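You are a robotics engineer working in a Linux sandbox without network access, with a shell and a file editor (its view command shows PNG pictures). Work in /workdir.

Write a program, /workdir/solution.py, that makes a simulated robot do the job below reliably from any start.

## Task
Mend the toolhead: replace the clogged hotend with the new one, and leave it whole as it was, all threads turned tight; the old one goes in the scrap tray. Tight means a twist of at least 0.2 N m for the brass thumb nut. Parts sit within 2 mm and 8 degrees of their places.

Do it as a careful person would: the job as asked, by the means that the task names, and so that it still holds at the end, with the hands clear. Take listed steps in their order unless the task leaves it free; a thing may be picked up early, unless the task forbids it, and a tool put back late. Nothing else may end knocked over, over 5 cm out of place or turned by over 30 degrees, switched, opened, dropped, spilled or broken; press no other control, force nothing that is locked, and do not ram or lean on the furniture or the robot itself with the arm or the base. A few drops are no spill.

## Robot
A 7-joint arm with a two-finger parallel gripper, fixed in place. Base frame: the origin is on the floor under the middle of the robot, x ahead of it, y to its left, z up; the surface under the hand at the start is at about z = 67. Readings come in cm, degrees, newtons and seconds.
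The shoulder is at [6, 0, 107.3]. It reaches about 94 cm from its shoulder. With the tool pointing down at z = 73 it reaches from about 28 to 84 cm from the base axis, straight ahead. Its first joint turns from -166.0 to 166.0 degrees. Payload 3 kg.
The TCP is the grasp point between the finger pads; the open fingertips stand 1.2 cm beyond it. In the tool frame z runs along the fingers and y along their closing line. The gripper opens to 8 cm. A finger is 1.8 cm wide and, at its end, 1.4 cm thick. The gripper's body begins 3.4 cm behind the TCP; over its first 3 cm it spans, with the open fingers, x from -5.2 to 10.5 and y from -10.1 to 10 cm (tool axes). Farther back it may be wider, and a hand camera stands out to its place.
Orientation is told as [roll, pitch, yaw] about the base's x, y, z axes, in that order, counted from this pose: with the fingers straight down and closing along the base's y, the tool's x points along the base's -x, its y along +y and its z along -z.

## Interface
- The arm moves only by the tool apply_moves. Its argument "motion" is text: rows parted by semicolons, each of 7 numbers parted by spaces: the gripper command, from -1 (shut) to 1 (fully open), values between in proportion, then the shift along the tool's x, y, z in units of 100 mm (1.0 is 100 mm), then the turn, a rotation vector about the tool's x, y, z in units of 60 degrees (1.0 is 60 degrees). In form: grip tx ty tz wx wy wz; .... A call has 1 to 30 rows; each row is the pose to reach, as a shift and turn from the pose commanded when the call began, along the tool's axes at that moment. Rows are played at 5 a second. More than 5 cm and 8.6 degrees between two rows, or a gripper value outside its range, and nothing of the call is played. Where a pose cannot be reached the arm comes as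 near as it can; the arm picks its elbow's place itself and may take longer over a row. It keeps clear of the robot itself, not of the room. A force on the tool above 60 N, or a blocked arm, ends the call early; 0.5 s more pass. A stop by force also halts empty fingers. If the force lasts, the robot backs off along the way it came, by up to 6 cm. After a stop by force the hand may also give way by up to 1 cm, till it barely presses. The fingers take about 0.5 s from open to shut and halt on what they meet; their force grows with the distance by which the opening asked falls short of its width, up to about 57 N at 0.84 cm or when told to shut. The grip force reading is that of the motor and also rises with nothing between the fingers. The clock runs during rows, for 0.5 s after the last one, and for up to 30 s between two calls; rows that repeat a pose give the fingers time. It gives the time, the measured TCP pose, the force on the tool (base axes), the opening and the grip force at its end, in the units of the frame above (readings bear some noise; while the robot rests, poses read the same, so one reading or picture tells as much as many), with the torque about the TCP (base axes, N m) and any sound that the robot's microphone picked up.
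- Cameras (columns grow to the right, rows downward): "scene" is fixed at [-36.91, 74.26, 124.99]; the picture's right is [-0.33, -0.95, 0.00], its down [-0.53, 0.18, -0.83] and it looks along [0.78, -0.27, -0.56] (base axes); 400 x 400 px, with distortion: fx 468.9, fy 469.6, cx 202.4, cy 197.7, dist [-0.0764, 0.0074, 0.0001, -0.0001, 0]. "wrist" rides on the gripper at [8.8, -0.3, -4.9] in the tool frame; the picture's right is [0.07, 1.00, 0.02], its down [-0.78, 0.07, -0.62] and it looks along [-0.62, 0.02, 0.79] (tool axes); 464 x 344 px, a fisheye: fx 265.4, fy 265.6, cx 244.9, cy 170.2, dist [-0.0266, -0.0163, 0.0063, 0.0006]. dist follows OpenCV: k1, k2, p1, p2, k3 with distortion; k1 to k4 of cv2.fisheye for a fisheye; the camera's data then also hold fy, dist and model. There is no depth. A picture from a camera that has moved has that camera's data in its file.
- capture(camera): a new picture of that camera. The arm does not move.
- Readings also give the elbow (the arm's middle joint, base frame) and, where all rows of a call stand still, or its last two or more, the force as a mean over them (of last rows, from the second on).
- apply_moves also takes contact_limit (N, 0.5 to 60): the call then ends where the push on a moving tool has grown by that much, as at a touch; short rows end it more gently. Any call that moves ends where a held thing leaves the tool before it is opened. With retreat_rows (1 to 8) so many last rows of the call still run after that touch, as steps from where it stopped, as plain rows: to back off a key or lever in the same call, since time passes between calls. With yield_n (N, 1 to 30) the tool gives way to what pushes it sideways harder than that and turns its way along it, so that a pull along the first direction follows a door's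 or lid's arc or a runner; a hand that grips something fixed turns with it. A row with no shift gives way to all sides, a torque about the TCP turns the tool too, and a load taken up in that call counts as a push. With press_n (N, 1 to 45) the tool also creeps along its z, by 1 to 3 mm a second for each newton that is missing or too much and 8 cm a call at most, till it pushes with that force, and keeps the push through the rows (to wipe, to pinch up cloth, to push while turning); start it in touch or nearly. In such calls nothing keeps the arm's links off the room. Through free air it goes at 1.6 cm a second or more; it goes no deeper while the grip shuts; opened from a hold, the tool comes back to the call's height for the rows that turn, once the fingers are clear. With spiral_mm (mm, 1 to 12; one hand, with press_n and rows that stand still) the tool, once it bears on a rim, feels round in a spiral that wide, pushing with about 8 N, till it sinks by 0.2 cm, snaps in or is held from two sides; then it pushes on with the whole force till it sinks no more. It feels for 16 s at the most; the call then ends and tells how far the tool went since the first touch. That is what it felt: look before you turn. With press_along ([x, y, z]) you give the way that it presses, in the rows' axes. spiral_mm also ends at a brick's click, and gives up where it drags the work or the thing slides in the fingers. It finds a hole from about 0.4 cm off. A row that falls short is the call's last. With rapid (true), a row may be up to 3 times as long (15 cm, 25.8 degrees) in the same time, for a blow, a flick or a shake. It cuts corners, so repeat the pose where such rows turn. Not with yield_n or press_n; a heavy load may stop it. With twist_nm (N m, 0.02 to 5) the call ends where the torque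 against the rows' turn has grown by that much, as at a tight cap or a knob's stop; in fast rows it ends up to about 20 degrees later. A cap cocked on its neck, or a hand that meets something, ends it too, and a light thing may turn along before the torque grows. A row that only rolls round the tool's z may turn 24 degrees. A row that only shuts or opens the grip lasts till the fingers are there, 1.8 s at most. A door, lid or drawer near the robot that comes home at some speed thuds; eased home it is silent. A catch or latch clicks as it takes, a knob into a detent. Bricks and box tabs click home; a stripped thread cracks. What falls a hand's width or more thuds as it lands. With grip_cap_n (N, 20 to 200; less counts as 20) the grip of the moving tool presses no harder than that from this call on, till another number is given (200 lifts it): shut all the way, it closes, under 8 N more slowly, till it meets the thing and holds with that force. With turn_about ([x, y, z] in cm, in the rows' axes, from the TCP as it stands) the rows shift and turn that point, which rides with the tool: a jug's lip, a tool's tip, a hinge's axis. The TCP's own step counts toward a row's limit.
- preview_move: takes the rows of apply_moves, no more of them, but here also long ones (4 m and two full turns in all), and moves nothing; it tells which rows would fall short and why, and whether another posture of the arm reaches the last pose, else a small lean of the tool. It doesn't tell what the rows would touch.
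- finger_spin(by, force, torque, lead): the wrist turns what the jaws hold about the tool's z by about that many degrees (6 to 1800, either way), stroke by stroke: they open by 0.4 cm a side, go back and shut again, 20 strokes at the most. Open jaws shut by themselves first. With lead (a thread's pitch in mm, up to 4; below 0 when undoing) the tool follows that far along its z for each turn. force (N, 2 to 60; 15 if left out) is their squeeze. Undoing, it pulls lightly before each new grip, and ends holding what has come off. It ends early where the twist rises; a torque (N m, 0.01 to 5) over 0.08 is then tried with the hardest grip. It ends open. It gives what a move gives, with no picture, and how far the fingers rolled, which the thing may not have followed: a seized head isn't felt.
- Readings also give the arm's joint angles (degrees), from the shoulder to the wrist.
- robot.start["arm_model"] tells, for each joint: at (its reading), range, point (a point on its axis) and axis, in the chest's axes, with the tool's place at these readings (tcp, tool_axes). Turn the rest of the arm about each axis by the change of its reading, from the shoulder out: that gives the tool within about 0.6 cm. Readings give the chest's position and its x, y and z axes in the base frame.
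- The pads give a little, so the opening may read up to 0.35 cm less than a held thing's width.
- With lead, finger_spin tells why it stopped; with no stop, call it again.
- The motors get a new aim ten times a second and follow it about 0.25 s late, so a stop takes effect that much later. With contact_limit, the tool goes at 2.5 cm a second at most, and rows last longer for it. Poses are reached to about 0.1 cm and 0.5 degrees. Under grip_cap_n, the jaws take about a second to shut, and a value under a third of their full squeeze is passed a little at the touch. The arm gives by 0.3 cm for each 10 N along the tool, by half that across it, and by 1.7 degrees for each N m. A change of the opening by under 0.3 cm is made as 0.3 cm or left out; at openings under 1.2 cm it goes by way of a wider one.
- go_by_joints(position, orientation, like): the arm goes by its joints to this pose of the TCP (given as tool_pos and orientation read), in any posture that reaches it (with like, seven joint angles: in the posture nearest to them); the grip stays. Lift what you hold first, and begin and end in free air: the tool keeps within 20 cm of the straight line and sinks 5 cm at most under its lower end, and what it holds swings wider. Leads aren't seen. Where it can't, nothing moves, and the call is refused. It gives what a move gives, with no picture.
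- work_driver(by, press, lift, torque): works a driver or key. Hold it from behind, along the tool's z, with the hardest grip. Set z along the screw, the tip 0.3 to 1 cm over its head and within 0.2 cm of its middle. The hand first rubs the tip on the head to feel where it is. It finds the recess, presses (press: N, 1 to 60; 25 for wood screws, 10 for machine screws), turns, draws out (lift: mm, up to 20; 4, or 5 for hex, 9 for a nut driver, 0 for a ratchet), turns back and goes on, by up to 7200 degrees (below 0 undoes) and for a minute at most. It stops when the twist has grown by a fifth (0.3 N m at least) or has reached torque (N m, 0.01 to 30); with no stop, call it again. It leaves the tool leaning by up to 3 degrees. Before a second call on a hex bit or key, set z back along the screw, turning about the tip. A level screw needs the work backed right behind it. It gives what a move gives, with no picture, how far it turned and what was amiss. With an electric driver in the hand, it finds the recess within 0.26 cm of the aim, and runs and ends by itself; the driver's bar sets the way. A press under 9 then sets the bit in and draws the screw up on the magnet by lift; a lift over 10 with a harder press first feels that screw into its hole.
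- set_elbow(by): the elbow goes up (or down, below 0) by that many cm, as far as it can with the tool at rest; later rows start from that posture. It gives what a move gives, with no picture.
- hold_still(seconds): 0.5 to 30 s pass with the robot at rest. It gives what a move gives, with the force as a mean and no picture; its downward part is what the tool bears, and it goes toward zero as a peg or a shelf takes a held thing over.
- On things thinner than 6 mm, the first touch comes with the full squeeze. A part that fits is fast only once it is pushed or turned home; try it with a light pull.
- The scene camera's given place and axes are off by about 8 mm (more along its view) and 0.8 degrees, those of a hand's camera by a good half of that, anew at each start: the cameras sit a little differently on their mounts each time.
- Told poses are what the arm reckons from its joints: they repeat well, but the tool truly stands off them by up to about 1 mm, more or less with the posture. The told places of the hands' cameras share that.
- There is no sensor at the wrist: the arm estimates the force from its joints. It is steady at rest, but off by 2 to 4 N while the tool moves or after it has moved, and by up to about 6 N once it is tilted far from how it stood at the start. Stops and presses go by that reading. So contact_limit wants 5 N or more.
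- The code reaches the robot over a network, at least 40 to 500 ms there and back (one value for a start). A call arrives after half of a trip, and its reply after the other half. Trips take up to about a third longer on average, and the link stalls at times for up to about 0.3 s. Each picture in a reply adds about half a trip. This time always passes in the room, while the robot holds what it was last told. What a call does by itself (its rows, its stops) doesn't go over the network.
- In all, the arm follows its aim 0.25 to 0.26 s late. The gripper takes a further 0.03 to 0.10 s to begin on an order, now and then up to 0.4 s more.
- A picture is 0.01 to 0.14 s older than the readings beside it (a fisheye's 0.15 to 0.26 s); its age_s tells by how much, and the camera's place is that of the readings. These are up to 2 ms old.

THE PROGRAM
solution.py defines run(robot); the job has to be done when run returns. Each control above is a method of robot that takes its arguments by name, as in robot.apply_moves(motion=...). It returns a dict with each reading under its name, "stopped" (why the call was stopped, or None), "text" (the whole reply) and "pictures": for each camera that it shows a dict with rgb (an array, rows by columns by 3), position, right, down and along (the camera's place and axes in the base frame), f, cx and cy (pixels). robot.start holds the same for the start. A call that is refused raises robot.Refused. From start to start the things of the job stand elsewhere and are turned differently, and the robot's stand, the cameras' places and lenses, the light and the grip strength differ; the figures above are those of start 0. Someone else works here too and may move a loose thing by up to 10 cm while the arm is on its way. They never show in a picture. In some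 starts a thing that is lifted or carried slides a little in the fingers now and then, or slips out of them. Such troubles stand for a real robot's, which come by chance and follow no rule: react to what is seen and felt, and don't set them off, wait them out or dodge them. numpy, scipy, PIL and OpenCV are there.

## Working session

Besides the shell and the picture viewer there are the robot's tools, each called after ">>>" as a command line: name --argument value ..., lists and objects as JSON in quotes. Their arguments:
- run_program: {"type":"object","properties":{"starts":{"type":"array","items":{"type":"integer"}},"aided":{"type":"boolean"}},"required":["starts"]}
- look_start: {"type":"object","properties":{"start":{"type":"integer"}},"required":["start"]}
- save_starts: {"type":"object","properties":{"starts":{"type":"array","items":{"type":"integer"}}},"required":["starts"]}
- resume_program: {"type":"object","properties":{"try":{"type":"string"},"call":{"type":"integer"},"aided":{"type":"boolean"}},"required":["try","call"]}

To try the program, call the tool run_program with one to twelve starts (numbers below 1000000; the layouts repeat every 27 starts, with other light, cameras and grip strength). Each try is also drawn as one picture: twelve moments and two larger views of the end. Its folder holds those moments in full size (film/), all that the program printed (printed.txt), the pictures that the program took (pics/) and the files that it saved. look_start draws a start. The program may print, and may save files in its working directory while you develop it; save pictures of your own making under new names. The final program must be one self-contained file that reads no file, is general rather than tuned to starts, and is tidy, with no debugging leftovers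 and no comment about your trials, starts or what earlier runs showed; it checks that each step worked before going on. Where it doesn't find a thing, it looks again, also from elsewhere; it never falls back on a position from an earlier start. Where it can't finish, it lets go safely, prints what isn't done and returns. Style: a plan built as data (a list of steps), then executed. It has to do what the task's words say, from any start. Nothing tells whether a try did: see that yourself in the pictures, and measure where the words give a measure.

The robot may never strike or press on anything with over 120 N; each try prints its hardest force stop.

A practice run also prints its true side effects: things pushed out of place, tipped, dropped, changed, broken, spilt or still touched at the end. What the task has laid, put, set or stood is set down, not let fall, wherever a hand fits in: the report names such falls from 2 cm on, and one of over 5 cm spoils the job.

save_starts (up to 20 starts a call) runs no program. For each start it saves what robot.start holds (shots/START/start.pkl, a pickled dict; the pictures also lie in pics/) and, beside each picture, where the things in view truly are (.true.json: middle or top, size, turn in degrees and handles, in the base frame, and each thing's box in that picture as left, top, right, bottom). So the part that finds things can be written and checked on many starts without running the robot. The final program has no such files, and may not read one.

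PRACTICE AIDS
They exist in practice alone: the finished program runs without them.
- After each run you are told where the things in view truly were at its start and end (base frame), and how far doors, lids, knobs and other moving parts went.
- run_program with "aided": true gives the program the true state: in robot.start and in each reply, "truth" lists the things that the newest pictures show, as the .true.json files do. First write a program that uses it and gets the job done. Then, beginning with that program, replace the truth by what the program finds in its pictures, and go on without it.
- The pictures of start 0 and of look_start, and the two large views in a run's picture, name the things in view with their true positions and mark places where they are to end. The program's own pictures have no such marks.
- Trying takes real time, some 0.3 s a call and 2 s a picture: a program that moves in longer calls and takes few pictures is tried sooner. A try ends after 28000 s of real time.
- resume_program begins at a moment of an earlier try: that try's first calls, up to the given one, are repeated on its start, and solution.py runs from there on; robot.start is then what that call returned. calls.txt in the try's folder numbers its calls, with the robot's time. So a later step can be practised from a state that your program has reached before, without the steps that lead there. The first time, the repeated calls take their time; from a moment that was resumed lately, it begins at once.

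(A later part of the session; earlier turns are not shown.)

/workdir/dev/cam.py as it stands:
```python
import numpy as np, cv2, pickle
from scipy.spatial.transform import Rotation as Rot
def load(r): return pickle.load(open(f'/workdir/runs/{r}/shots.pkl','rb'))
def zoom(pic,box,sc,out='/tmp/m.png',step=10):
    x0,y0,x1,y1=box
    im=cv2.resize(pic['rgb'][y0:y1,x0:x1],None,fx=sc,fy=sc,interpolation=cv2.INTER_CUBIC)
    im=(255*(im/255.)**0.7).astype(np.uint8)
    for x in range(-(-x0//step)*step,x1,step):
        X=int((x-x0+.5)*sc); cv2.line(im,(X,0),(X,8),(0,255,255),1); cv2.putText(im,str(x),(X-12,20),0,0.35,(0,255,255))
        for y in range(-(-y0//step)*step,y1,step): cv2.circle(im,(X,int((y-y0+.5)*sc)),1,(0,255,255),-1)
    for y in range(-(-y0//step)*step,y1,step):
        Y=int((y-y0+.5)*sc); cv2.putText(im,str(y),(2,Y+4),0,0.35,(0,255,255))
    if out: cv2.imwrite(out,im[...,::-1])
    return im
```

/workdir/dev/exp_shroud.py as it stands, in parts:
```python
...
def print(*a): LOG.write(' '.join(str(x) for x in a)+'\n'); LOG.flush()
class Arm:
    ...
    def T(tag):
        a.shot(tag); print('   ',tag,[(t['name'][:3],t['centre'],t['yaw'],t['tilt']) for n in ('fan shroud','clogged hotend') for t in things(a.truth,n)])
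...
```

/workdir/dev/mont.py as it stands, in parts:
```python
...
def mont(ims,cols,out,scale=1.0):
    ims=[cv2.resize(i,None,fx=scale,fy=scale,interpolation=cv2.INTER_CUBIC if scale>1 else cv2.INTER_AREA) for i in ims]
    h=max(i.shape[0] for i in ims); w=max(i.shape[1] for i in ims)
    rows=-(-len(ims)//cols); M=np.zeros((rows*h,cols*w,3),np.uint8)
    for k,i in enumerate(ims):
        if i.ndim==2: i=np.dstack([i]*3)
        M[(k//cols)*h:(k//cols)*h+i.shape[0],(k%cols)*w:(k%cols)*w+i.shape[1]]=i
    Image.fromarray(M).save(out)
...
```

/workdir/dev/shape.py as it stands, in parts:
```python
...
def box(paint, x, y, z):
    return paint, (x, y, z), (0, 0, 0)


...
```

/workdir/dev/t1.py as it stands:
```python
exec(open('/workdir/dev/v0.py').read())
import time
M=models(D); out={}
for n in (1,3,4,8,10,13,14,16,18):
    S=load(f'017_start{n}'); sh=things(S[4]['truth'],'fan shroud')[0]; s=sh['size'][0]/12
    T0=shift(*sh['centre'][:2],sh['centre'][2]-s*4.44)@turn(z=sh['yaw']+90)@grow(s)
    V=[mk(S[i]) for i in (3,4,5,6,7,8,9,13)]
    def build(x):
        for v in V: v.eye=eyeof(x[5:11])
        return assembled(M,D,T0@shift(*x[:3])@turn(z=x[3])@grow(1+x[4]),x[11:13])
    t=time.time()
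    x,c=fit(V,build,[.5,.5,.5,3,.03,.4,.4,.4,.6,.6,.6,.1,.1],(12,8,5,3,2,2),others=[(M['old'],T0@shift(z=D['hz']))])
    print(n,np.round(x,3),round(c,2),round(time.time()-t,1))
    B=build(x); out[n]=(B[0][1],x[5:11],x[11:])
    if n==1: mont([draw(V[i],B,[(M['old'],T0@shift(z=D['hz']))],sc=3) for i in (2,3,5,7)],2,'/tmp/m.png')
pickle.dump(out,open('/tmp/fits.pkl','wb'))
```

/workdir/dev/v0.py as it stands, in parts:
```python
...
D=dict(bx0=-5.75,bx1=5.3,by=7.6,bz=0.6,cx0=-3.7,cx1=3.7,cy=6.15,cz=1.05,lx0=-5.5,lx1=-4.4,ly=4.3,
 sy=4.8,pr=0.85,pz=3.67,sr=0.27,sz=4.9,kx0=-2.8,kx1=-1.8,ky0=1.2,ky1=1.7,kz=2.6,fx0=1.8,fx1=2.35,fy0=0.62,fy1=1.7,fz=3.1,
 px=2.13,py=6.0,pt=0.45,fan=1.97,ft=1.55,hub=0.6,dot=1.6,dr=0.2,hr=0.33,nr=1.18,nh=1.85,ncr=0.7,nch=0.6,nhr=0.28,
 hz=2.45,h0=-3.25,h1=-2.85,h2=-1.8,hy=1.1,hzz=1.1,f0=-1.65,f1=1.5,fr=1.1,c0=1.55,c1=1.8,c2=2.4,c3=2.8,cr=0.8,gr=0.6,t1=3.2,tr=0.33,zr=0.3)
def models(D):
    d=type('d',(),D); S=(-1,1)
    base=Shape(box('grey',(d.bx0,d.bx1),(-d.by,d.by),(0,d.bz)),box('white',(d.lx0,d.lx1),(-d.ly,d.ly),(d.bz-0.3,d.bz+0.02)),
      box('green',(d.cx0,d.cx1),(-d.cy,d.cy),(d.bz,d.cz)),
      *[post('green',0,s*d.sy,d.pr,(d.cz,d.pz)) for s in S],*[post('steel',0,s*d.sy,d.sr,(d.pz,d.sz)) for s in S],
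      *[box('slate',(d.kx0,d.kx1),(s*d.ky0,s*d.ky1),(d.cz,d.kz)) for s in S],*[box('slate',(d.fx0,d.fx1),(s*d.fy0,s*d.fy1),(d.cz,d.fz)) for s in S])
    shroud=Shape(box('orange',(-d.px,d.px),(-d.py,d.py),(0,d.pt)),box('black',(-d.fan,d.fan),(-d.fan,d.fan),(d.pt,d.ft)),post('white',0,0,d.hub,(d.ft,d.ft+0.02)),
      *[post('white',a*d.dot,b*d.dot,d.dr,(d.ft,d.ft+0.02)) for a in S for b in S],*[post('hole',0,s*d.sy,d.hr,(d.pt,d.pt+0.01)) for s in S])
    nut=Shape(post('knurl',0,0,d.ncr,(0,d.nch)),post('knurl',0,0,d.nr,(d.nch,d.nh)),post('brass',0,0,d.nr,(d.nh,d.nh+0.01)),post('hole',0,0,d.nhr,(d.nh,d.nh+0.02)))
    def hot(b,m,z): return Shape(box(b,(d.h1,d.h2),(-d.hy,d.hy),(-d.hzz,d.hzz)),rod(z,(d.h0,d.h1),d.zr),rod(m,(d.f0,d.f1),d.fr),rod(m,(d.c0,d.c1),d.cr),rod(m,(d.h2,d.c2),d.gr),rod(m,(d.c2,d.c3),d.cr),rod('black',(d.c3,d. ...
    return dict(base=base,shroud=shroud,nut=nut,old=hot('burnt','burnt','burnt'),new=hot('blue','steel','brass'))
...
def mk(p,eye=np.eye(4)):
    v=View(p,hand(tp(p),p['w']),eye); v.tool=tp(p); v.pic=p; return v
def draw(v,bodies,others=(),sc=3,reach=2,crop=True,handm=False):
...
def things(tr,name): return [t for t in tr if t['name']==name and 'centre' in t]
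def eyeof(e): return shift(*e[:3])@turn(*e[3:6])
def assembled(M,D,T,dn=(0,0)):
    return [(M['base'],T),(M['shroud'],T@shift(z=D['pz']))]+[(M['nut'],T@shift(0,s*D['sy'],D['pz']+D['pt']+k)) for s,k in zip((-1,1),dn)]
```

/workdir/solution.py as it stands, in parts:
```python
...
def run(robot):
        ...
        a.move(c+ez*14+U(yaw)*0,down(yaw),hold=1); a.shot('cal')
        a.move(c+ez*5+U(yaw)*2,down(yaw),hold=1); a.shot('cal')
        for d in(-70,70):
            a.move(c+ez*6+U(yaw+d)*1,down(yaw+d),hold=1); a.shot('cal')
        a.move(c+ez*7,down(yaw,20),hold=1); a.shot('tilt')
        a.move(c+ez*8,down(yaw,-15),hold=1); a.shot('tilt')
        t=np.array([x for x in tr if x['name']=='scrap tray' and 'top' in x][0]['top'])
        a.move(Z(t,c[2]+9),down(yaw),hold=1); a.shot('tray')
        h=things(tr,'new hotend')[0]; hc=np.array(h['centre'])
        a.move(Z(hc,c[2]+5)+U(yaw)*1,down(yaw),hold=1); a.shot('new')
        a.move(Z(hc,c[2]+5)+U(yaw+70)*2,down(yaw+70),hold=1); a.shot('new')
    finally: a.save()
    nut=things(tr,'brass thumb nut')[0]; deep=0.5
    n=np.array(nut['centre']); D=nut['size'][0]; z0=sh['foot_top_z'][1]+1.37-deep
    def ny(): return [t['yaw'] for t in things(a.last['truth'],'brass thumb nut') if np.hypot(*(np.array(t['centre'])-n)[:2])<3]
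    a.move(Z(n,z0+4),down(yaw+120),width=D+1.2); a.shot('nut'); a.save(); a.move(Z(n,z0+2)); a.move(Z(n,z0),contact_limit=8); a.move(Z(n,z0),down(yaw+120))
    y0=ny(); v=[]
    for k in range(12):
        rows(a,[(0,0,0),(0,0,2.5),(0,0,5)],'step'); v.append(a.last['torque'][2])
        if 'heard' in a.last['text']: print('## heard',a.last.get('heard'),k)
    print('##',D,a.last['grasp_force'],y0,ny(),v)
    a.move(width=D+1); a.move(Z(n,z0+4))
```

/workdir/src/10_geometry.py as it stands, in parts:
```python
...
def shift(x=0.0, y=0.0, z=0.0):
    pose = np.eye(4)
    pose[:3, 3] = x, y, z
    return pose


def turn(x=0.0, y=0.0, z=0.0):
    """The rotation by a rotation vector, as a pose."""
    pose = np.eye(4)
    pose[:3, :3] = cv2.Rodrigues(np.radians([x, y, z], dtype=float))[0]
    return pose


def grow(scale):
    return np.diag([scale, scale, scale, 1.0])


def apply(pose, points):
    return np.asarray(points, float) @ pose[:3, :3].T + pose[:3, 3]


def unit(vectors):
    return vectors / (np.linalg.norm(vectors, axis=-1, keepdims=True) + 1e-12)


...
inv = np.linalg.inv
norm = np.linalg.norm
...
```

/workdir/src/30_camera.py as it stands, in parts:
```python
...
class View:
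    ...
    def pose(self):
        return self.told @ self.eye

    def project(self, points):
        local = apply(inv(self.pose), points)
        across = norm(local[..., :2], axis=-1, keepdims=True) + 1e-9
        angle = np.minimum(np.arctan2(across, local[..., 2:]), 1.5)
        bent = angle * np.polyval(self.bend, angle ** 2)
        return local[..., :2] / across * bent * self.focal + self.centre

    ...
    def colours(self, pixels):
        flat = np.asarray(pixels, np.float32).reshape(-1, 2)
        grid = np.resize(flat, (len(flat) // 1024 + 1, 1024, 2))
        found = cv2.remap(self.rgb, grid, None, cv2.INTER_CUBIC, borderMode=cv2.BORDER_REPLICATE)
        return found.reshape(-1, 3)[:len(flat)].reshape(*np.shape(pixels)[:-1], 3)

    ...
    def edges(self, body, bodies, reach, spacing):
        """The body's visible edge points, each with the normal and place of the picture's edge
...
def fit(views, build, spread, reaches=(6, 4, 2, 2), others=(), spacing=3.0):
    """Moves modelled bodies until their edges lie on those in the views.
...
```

View /tmp/m.png

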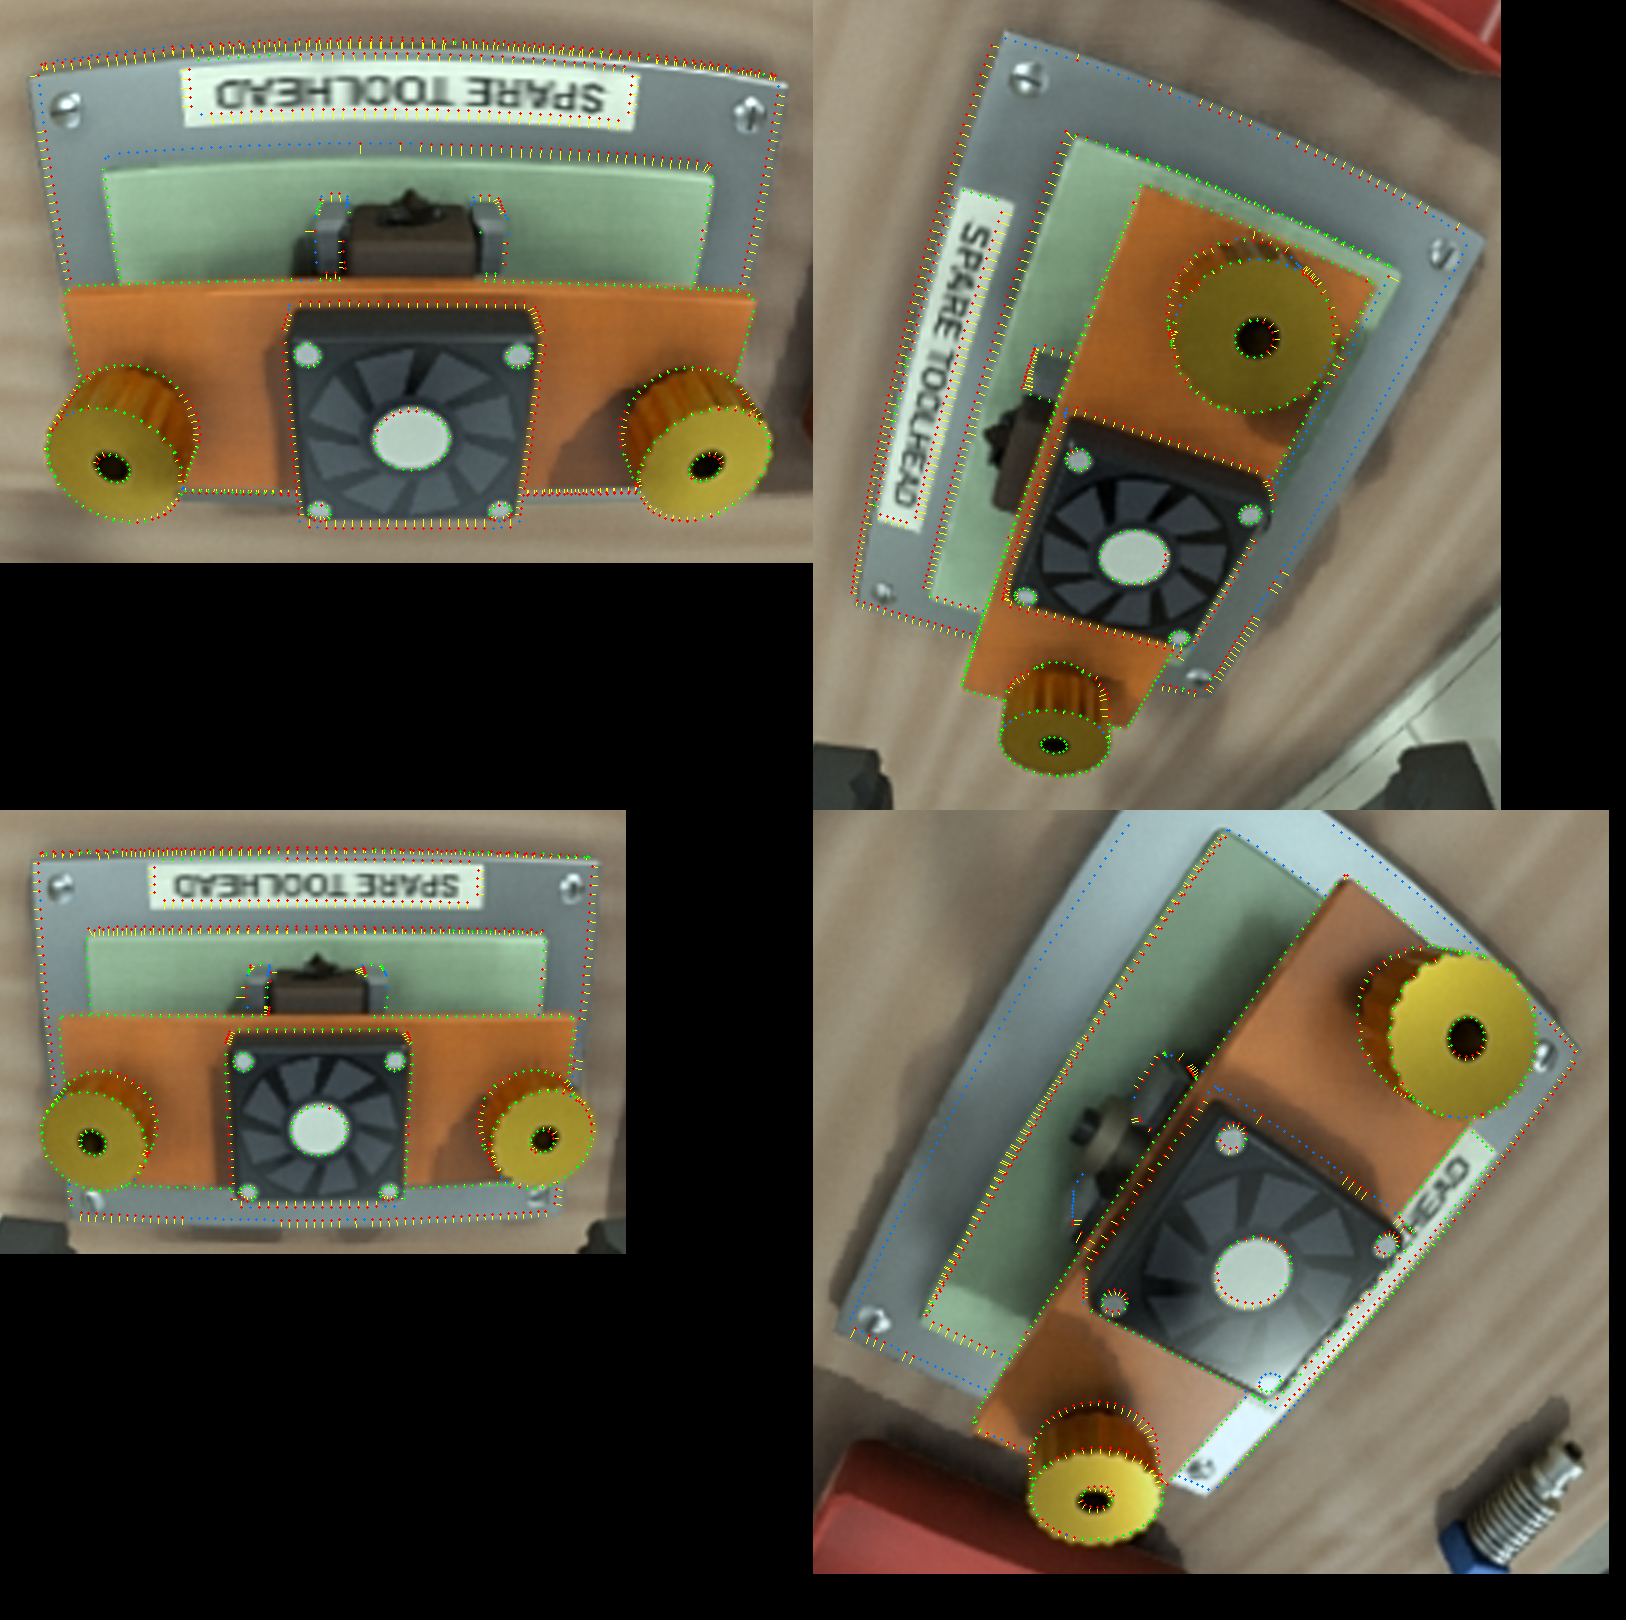

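```bash
cd /workdir && cat > dev/dims.py <<'E'
exec(open('/workdir/dev/v0.py').read())
from scipy.spatial import cKDTree
def fitdims(V,scene,D,keys,extra,reaches=(5,4,3,2,2,2),vs=(0.3,1.0),ds=0.3,nfit=None):
    """scene(M,D,e,i)->bodies for view i"""
    eye0=[v.eye.copy() for v in V]; nk=len(keys); ne=len(extra)
    spread=np.r_[[ds]*nk,extra,([vs[0]]*3+[vs[1]]*3)*len(V)]; x=np.zeros(len(spread))
    def setup(x):
        d=dict(D); d.update({k:D[k]+x[i] for i,k in enumerate(keys)}); M=models(d)
        for i,v in enumerate(V): v.eye=eye0[i]@eyeof(x[nk+ne+6*i:nk+ne+6*i+6])
        return d,[scene(M,d,x[nk:nk+ne],i) for i in range(len(V))]
    for reach in reaches:
        d,B=setup(x); ms=[]
        for i,v in enumerate(V):
            for j,b in enumerate(B[i][:nfit]):
                pts,n,seen,cl=v.edges(b,B[i],reach,2.0)
                if not len(pts): continue
                o=np.array(b[0].owner)[cKDTree(b[0].lastpts).query(pts)[1]]
                ms.append((i,j,o,(pts-b[0].middle[o])/b[0].half[o],n,seen,cl))
        clear=np.concatenate([m[-1] for m in ms])
        def misses(x):
            d,B=setup(x)
            return np.concatenate([((V[i].project(apply(B[i][j][1],B[i][j][0].middle[o]+u*B[i][j][0].half[o]))-seen)*n).sum(1) for i,j,o,u,n,seen,_ in ms])
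        miss=misses(x); J=np.array([(misses(x+q)-miss)/0.01 for q in np.diag(0.01*spread)]).T; step=np.zeros(len(x))
        for w in np.geomspace(reach,0.25*reach,8):
            W=J.T*(clear**2/(1+((miss+J@step)/w)**2)**2); step=np.linalg.solve(W@J+np.eye(len(x)),-W@miss-x/spread)
        x=x+step*spread
    c=np.mean(clear*(abs(misses(x))<1)); d,B=setup(x)
    return d,B,x[nk:nk+ne],x[nk+ne:].reshape(-1,6),c
E
cat > dev/t2.py <<'E'
exec(open('/workdir/dev/dims.py').read())
F=pickle.load(open('/tmp/fits.pkl','rb'))
keys='bx0 bx1 by bz cx0 cx1 cy cz lx0 lx1 ly px pt fan ft hub dot dr nr nh nch nhr sy ky1 kx0 kz'.split()
print('     '+' '.join(f'{k:>5}' for k in keys))
for n in sorted(F,key=lambda n:norm(F[n][0][:3,0])):
    S=load(f'017_start{n}'); T,e,dn=F[n]; s=norm(T[:3,0])
    V=[mk(S[i],eyeof(e)) for i in (4,5,6,7,8,9,13)]
    sc=lambda M,d,e,i:[(M['base'],T@shift(0,e[2])@turn(z=e[3]))]+assembled(M,d,T,dn+e[:2]-np.mean(e[:2]))[1:]+[(M['old'],T@shift(z=d['hz']))]
    d,B,e,vp,c=fitdims(V,sc,D,keys,[.1,.1,.1,1],nfit=4,reaches=(8,6,4,3,2,2))
    print(f'{s:.2f} '+' '.join(f'{d[k]:5.2f}' for k in keys),n,np.round(e,2),round(c,2))
    if n==1: mont([draw(V[i],B[i][:4],B[i][4:],sc=3) for i in (1,2,4,6)],2,'/tmp/m.png')
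E
time python dev/t2.py
```

```text
       bx0   bx1    by    bz   cx0   cx1    cy    cz   lx0   lx1    ly    px    pt   fan    ft   hub   dot    dr    nr    nh   nch   nhr    sy   ky1   kx0    kz
0.90 -5.47  5.52  7.69  0.79 -3.37  3.82  6.05  1.32 -5.33 -4.15  4.36  2.13  0.41  1.88  1.49  0.62  1.59  0.19  1.18  1.84  0.80  0.31  4.85  1.65 -2.70  2.65 16 [-0.01  0.01  0.    0.04] 0.82
0.92 -5.46  5.55  7.69  0.74 -3.35  3.83  6.02  1.34 -5.50 -4.17  4.38  2.13  0.38  1.88  1.48  0.63  1.59  0.19  1.18  1.84  0.81  0.29  4.85  1.66 -2.70  2.54 8 [ 0.   -0.    0.01  0.08] 0.79
0.96 -5.47  5.53  7.68  0.79 -3.41  3.78  6.01  1.38 -5.32 -4.15  4.36  2.13  0.38  1.88  1.49  0.63  1.59  0.19  1.18  1.83  0.79  0.30  4.85  1.65 -2.70  2.66 4 [ 0.01 -0.01  0.01  0.02] 0.82
1.00 -5.46  5.54  7.68  0.81 -3.44  3.82  6.06  1.35 -5.34 -4.16  4.37  2.12  0.45  1.88  1.52  0.63  1.59  0.19  1.18  1.81  0.77  0.30  4.85  1.26 -2.45  2.66 1 [-0.    0.    0.01  0.05] 0.82
1.02 -5.47  5.55  7.69  0.82 -3.41  3.83  6.06  1.35 -5.33 -4.15  4.36  2.13  0.44  1.88  1.51  0.63  1.59  0.19  1.18  1.81  0.76  0.30  4.86  1.65 -2.70  2.65 18 [-0.01  0.01  0.01  0.03] 0.86
1.07 -5.47  5.54  7.68  0.79 -3.37  3.84  6.05  1.33 -5.32 -4.14  4.36  2.13  0.42  1.88  1.50  0.63  1.59  0.19  1.18  1.82  0.78  0.30  4.85  1.64 -2.69  2.58 14 [-0.    0.    0.02  0.09] 0.84
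1.09 -5.50  5.57  7.68  0.78 -3.39  3.84  6.05  1.33 -5.31 -4.14  4.36  2.13  0.41  1.88  1.50  0.63  1.59  0.19  1.18  1.82  0.79  0.30  4.85  1.65 -2.70  2.78 3 [ 0.02 -0.02  0.01  0.05] 0.77
1.10 -5.48  5.52  7.66  0.80 -3.40  3.84  6.05  1.33 -5.33 -4.15  4.37  2.13  0.40  1.88  1.50  0.63  1.59  0.20  1.18  1.84  0.79  0.30  4.84  1.62 -2.70  2.69 10 [-0.01  0.01  0.02  0.06] 0.81
1.11 -5.47  5.50  7.63  0.81 -3.42  3.83  6.04  1.32 -5.33 -4.16  4.36  2.13  0.40  1.88  1.50  0.62  1.59  0.19  1.18  1.84  0.80  0.31  4.84  1.64 -2.70  2.68 13 [ 0.   -0.    0.01  0.03] 0.76
real	0m45.222s
user	0m51.652s
sys	0m0.199s
```

View /tmp/m.png

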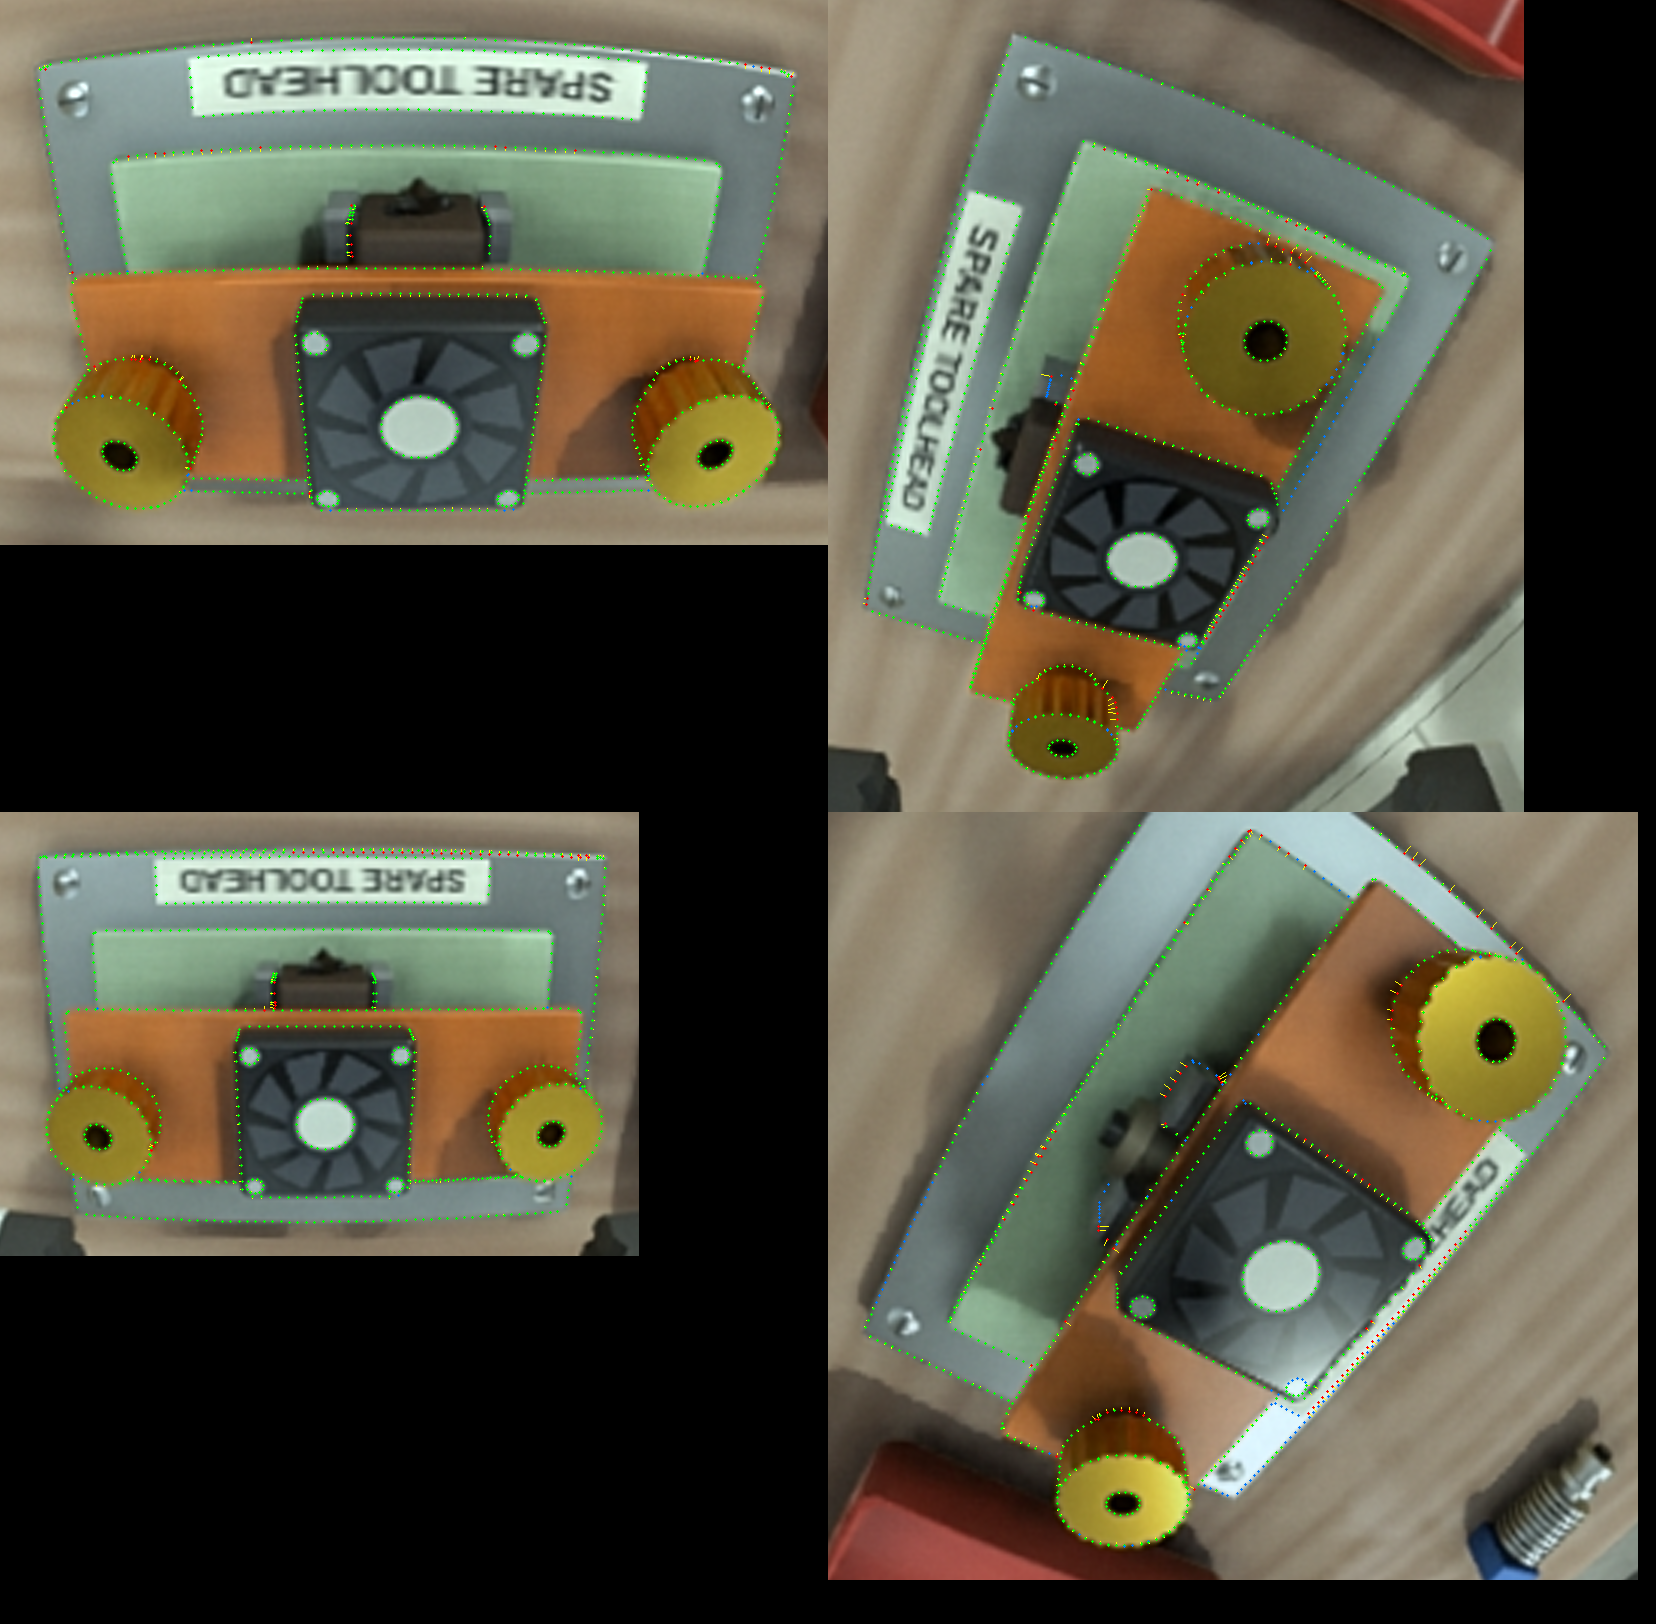

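```bash
cd /workdir && python - <<'E'
s=open('dev/v0.py').read()
s=s.replace("def models(D):","D.update(bx0=-5.48,bx1=5.52,by=7.68,bz=0.8,cx0=-3.5,cx1=3.85,cy=6.05,cz=1.33,lx0=-5.33,lx1=-4.15,ly=4.36,pt=0.41,fan=1.88,ft=1.5,hub=0.63,dot=1.59,dr=0.19,nr=1.18,nh=1.83,nch=0.79,nhr=0.3,sy=4.85,ky1=1.65,kx0=-2.7,kz=2.65)\ndef models(D):")
s=s.replace("box('green',(d.cx0,d.cx1),(-d.cy,d.cy),(d.bz,d.cz)),","box('green',(d.cx0,d.cx1),(-d.cy,d.cy),(d.cz-0.02,d.cz)),")
open('dev/v0.py','w').write(s)
E
cat > dev/t3.py <<'E'
exec(open('/workdir/dev/dims.py').read())
M=models(D)
a=load('010_start0'); b=load('011_start0'); c=load('003_start0')
T0=shift(28.43,55.37,67)@turn(z=39)@grow(0.9)
V=[mk(p) for p in c[2:7]]
def build(x):
    for v in V: v.eye=eyeof(x[5:11])
    return assembled(M,D,T0@shift(*x[:3])@turn(z=x[3])@grow(1+x[4]),x[11:13])
x,cf=fit(V,build,[.5,.5,.05,3,.03,.4,.4,.4,.6,.6,.6,.1,.1],(12,8,5,3,2,2),others=[(M['old'],T0@shift(z=D['hz']))])
print(np.round(x,3),cf); T=build(x)[0][1]; eye=eyeof(x[5:11]); pickle.dump((T,eye),open('/tmp/s0.pkl','wb'))
V=[mk(p,eye) for p in (b[4],b[5],a[3],a[4],a[5],b[0])]
sc=lambda M,d,e,i:[(M['base'],T)]+([(M['old'],T@shift(z=d['hz']))] if i>1 else [])
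keys='cx0 cx1 cy cz pr sr sz kx0 kx1 ky0 ky1 kz fx0 fx1 fy0 fy1 fz hz h1 h2 hy hzz fr f1 c3 cr t1'.split()
d,B,e,vp,c=fitdims(V,sc,D,keys,[],reaches=(6,5,4,3,2,2),ds=0.1)
print({k:round(float(d[k]),2) for k in keys},c); print(np.round(vp,2))
mont([draw(V[i],B[i],sc=2.2) for i in range(6)],2,'/tmp/m.png')
E
time python dev/t3.py
```

```text
[ 0.031  0.021  0.002 -0.079 -0.017 -0.134  0.297  0.395  0.475 -0.207
 -0.241  0.119  0.033] 0.6847251057624817
{'cx0': -3.48, 'cx1': 3.85, 'cy': 6.06, 'cz': 1.33, 'pr': 0.86, 'sr': 0.28, 'sz': 4.87, 'kx0': -2.7, 'kx1': -1.65, 'ky0': 1.13, 'ky1': 1.66, 'kz': 2.49, 'fx0': 2.0, 'fx1': 2.47, 'fy0': 0.63, 'fy1': 1.75, 'fz': 3.16, 'hz': 2.46, 'h1': -2.71, 'h2': -1.59, 'hy': 1.12, 'hzz': 0.92, 'fr': 1.06, 'f1': 1.16, 'c3': 2.54, 'cr': 0.75, 't1': 3.21} 0.6974974
[[ 0.04 -0.11 -0.09 -0.52 -0.31  0.15]
 [ 0.13 -0.04  0.02 -0.08 -0.18  0.13]
 [-0.05 -0.14 -0.05  0.03 -0.24 -0.09]
 [ 0.03 -0.12  0.01 -0.34 -0.13  0.07]
 [ 0.03  0.01  0.06 -0.    0.11  0.36]
 [ 0.04  0.07 -0.04  0.02 -0.16  0.05]]
real	0m5.890s
user	0m6.489s
sys	0m0.328s
```

View /tmp/m.png

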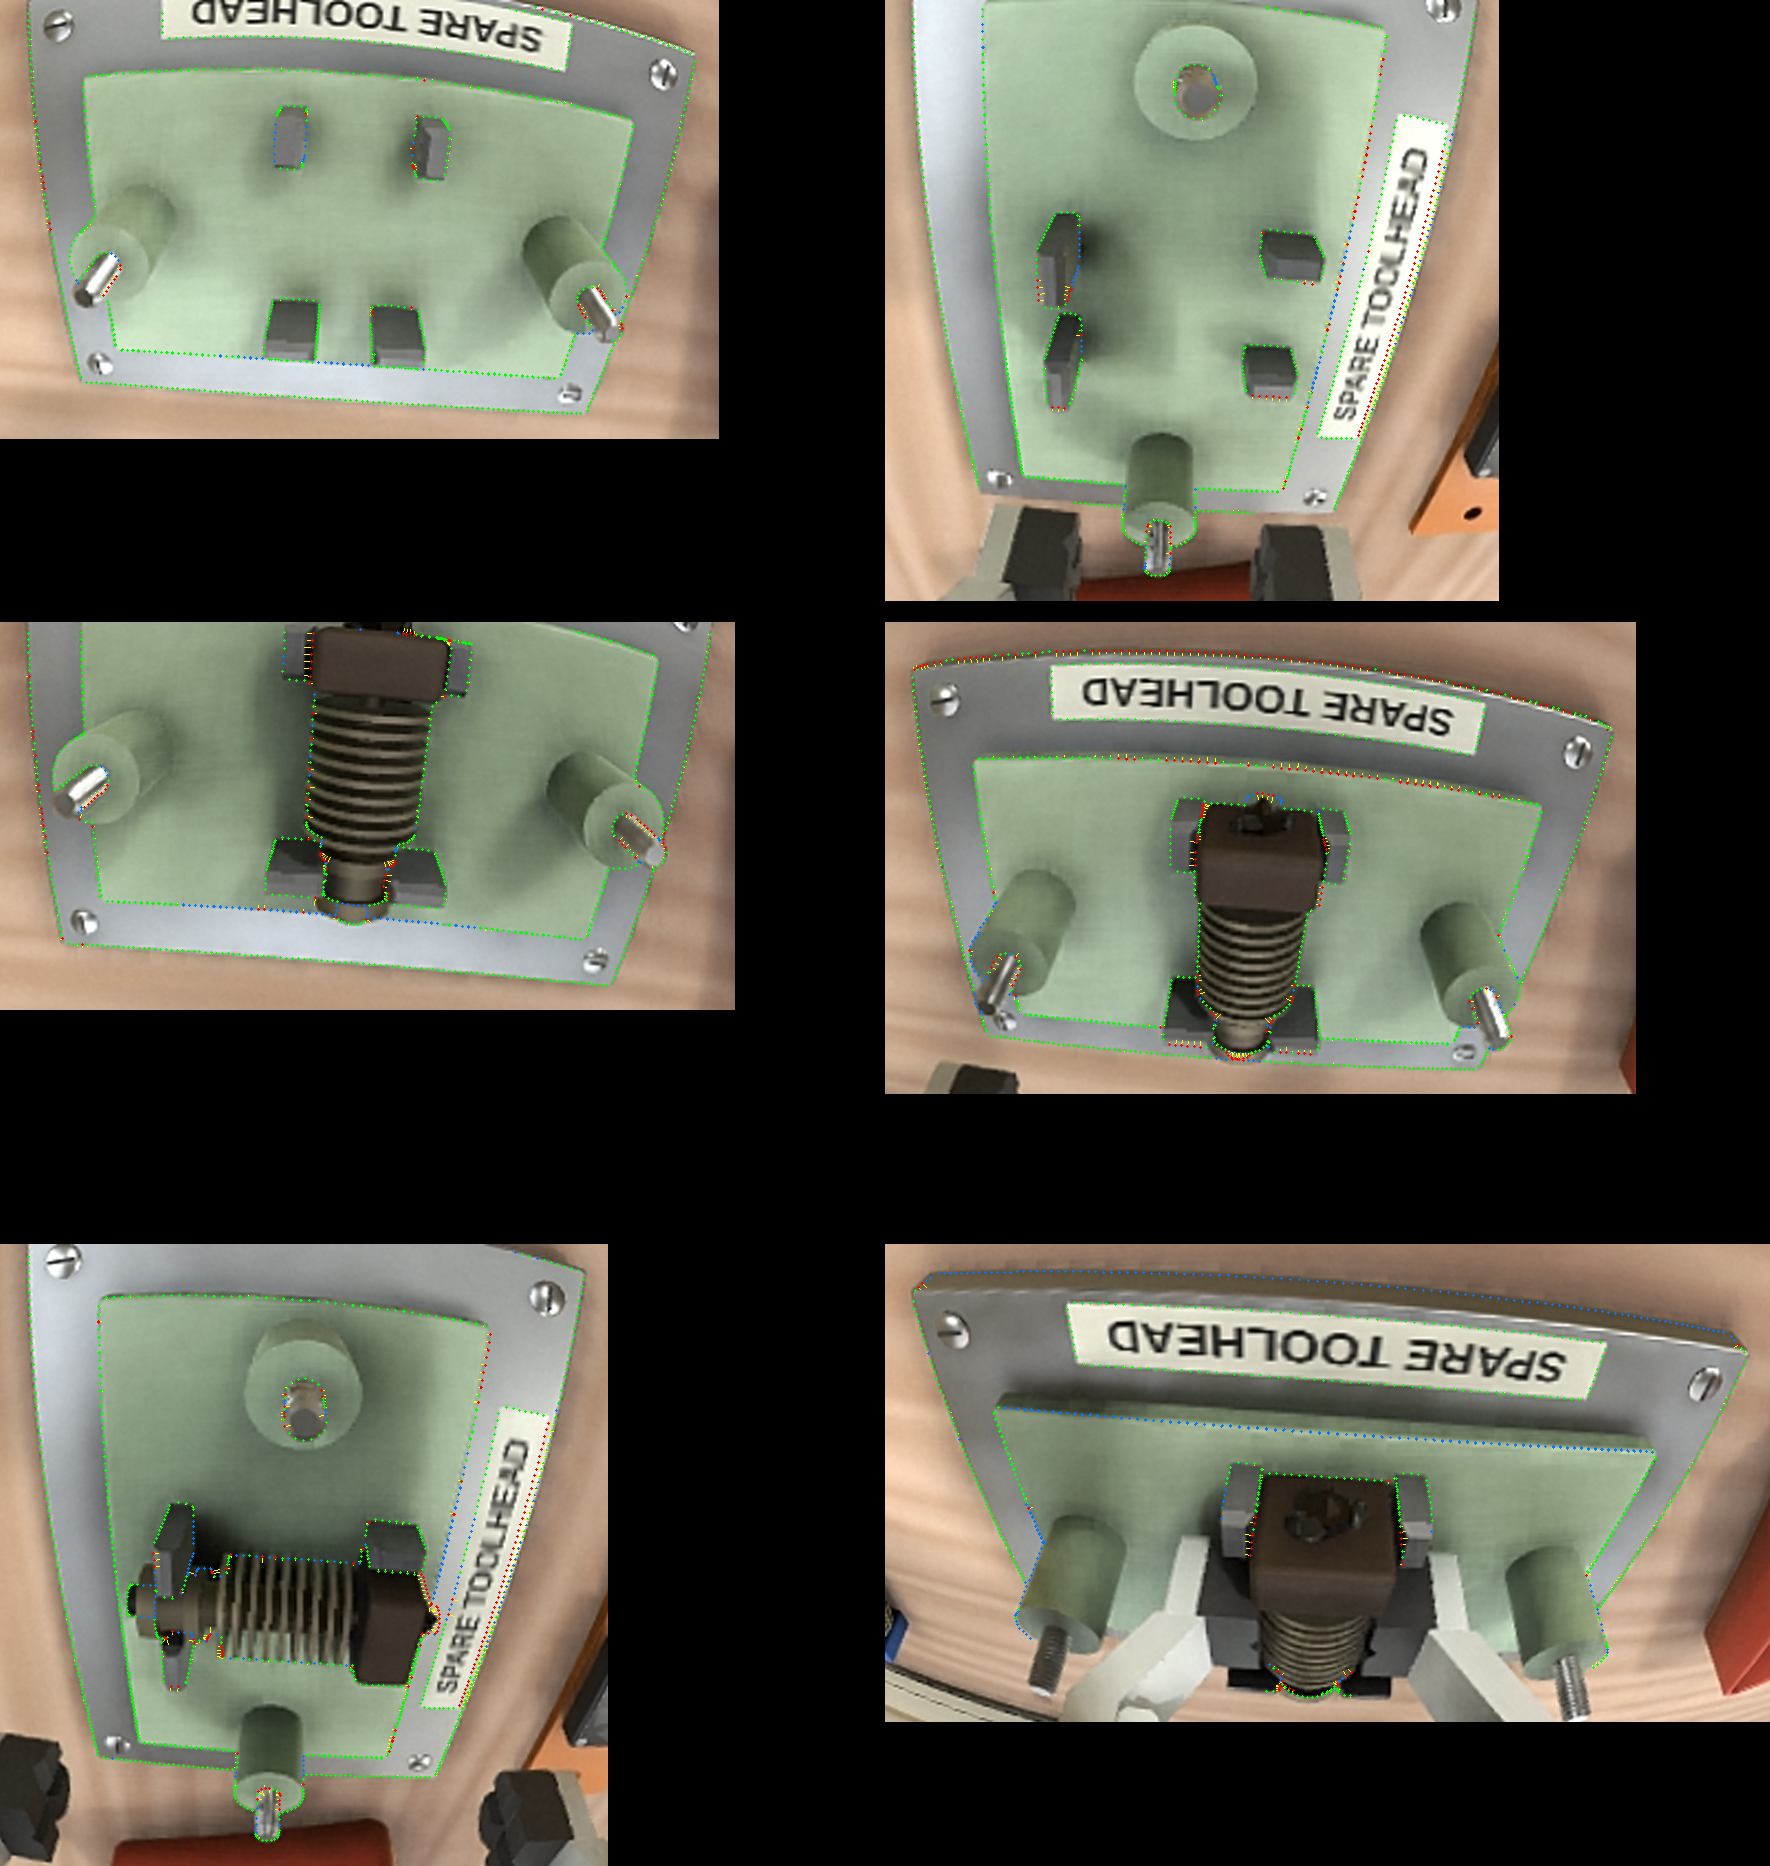

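```bash
cd /workdir && python - <<'E'
s=open('dev/v0.py').read()
s=s.replace("def models(D):","D.update(cx0=-3.48,pr=0.86,sr=0.28,sz=4.87,kx1=-1.65,ky0=1.15,ky1=1.66,kz=2.5,fx0=2.0,fx1=2.47,fy0=0.63,fy1=1.75,fz=3.16,hz=2.45,h1=-2.71,h2=-1.59,hy=1.1,hzz=0.92,f0=-1.35,f1=1.3,c0=1.65,c1=1.95,c2=2.55,c3=2.92)\ndef models(D):")
open('dev/v0.py','w').write(s)
E
python dev/t1.py; cat > dev/t4.py <<'E'
exec(open('/workdir/dev/dims.py').read())
F=pickle.load(open('/tmp/fits.pkl','rb')); M=models(D); ims=[]
def rect(v,T,z,xr=(-4,4),yr=(-2,2),ppc=70):
    Y,X=np.mgrid[yr[0]:yr[1]:1/ppc,xr[0]:xr[1]:1/ppc]
    im=np.clip(v.colours(v.project(apply(T,np.stack([X,Y,0*X+z],-1)))),0,255).astype(np.uint8).copy()
    for x in np.arange(xr[0],xr[1],.5):
        cv2.putText(im,str(x),(int((x-xr[0])*ppc)-10,10),0,0.33,(0,255,255))
        for y in np.arange(yr[0],yr[1],.5): cv2.circle(im,(int((x-xr[0])*ppc),int((y-yr[0])*ppc)),1,(0,255,255),-1)
    return im
keys='h1 h2 hy hzz h0 zr fr t1 tr'.split()
for n in F:
    S=load(f'017_start{n}'); T,e,dn=F[n]; s=norm(T[:3,0])
    V=[mk(S[i],eyeof(e)) for i in (11,12)]; h=things(S[11]['truth'],'new hotend')[0]
    H0=shift(*h['centre'])@turn(z=h['yaw']+90)@grow(s)
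    build=lambda x:[(M['new'],H0@shift(*x[:3])@turn(*x[3:]))]
    x,c=fit(V,build,[.3,.3,.3,5,3,3],(8,5,3,2,2)); H=build(x)[0][1]
    d,B,e,vp,c2=fitdims(V,lambda M,d,e,i:[(M['new'],H)],D,keys,[],reaches=(4,3,2,2),ds=0.1,vs=(0.02,0.1))
    print(n,h['size'],h['foot_top_z'],round(T[2,3],2),np.round(x,2),round(c,2),{k:round(float(d[k]),2) for k in keys})
    v=min(V,key=lambda v:abs(unit(apply(inv(H),v.pose[:3,3]))[0])); q=apply(inv(H),v.pose[:3,3])
    ims.append(rect(v,H@turn(x=np.degrees(np.arctan2(-q[1],q[2]))),0))
mont(ims,3,'/tmp/m.png')
E
python dev/t4.py
```

```text
1 [-0.058  0.014 -0.196  0.268  0.004  0.103 -0.045 -0.378 -0.224  0.092
 -0.129  0.074  0.032] 0.76 2.8
3 [ 0.042 -0.025  0.108 -0.179 -0.001  0.311  0.388  0.729 -0.492 -0.759
  0.551  0.232  0.082] 0.71 3.0
4 [ 0.025 -0.023  0.47  -0.677 -0.008 -0.195  0.374 -0.68   0.111  0.026
  0.341  0.185  0.083] 0.79 2.7
8 [-0.021 -0.022  0.044  0.004 -0.003  0.39   0.105 -0.716 -0.127  0.46
  0.225  0.075  0.033] 0.75 2.6
10 [ 0.017 -0.041 -0.018  0.028  0.001 -0.021  0.145  0.342 -0.207  0.186
  0.306  0.194  0.035] 0.81 2.9
13 [-0.004 -0.035  0.082  0.17  -0.     0.025  0.014 -0.501 -0.355  0.22
 -0.178  0.059  0.044] 0.75 2.9
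14 [ 0.048  0.041  0.138  0.186 -0.007  0.086  0.463  0.607 -0.811  0.268
  0.552  0.211  0.174] 0.83 3.0
16 [ 0.029 -0.005  0.146 -0.526 -0.003  0.159  0.328  0.881 -0.197  0.299
  0.391  0.19   0.147] 0.82 2.6
18 [-0.078  0.061  0.188 -0.213 -0.005 -0.007  0.512  0.088 -0.008 -0.193
  0.577  0.122  0.13 ] 0.84 2.7
1 [2.2, 6.5, 2.2] [68.0, 70.2] 67.83 [ 0.    0.02 -0.19  1.63 -0.31 -0.6 ] 0.45 {'h1': -2.69, 'h2': -1.61, 'hy': 1.06, 'hzz': 0.99, 'h0': -3.25, 'zr': 0.23, 'fr': 0.99, 't1': 3.21, 'tr': 0.33}
3 [2.4, 7.1, 2.4] [73.1, 75.5] 73.17 [ 0.05  0.04  0.07  1.8   0.26 -0.8 ] 0.39 {'h1': -2.66, 'h2': -1.6, 'hy': 1.03, 'hzz': 1.05, 'h0': -3.21, 'zr': 0.16, 'fr': 1.01, 't1': 3.19, 'tr': 0.35}
4 [2.1, 6.4, 2.1] [70.0, 72.1] 70.36 [ 0.01 -0.01  0.31 -0.35 -1.14  0.59] 0.53 {'h1': -2.69, 'h2': -1.58, 'hy': 1.05, 'hzz': 1.02, 'h0': -3.2, 'zr': 0.31, 'fr': 1.03, 't1': 3.19, 'tr': 0.29}
8 [2.0, 5.9, 2.0] [63.4, 65.4] 63.47 [ 0.14  0.01  0.03 -1.44  1.57  1.45] 0.55 {'h1': -2.7, 'h2': -1.61, 'hy': 1.05, 'hzz': 1.0, 'h0': -3.21, 'zr': 0.24, 'fr': 0.98, 't1': 3.18, 'tr': 0.32}
10 [2.4, 7.1, 2.4] [71.9, 74.3] 71.83 [ 0.05  0.03 -0.14 -0.1   3.12  0.43] 0.34 {'h1': -2.7, 'h2': -1.48, 'hy': 1.06, 'hzz': 0.94, 'h0': -3.23, 'zr': 0.28, 'fr': 1.04, 't1': 3.2, 'tr': 0.34}
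13 [2.4, 7.2, 2.4] [73.2, 75.6] 73.27 [ 0.   -0.12 -0.04  1.66  0.07  0.68] 0.32 {'h1': -2.71, 'h2': -1.59, 'hy': 1.03, 'hzz': 1.03, 'h0': -3.21, 'zr': 0.24, 'fr': 0.97, 't1': 3.2, 'tr': 0.27}
14 [2.3, 7.0, 2.3] [70.0, 72.4] 70.17 [ 0.06  0.01  0.11  2.48  1.37 -0.1 ] 0.42 {'h1': -2.65, 'h2': -1.6, 'hy': 1.05, 'hzz': 1.01, 'h0': -3.2, 'zr': 0.23, 'fr': 1.03, 't1': 3.16, 'tr': 0.38}
16 [2.0, 5.9, 2.0] [66.5, 68.5] 66.6 [ 0.06 -0.05  0.02 -1.13  0.38  0.86] 0.43 {'h1': -2.7, 'h2': -1.58, 'hy': 1.05, 'hzz': 1.01, 'h0': -3.11, 'zr': 0.33, 'fr': 0.97, 't1': 3.21, 'tr': 0.37}
18 [2.2, 6.7, 2.2] [69.5, 71.7] 69.61 [ 0.01  0.03  0.05  1.58  0.4  -0.78] 0.59 {'h1': -2.67, 'h2': -1.58, 'hy': 1.04, 'hzz': 1.04, 'h0': -3.22, 'zr': 0.2, 'fr': 1.0, 't1': 3.2, 'tr': 0.36}
```

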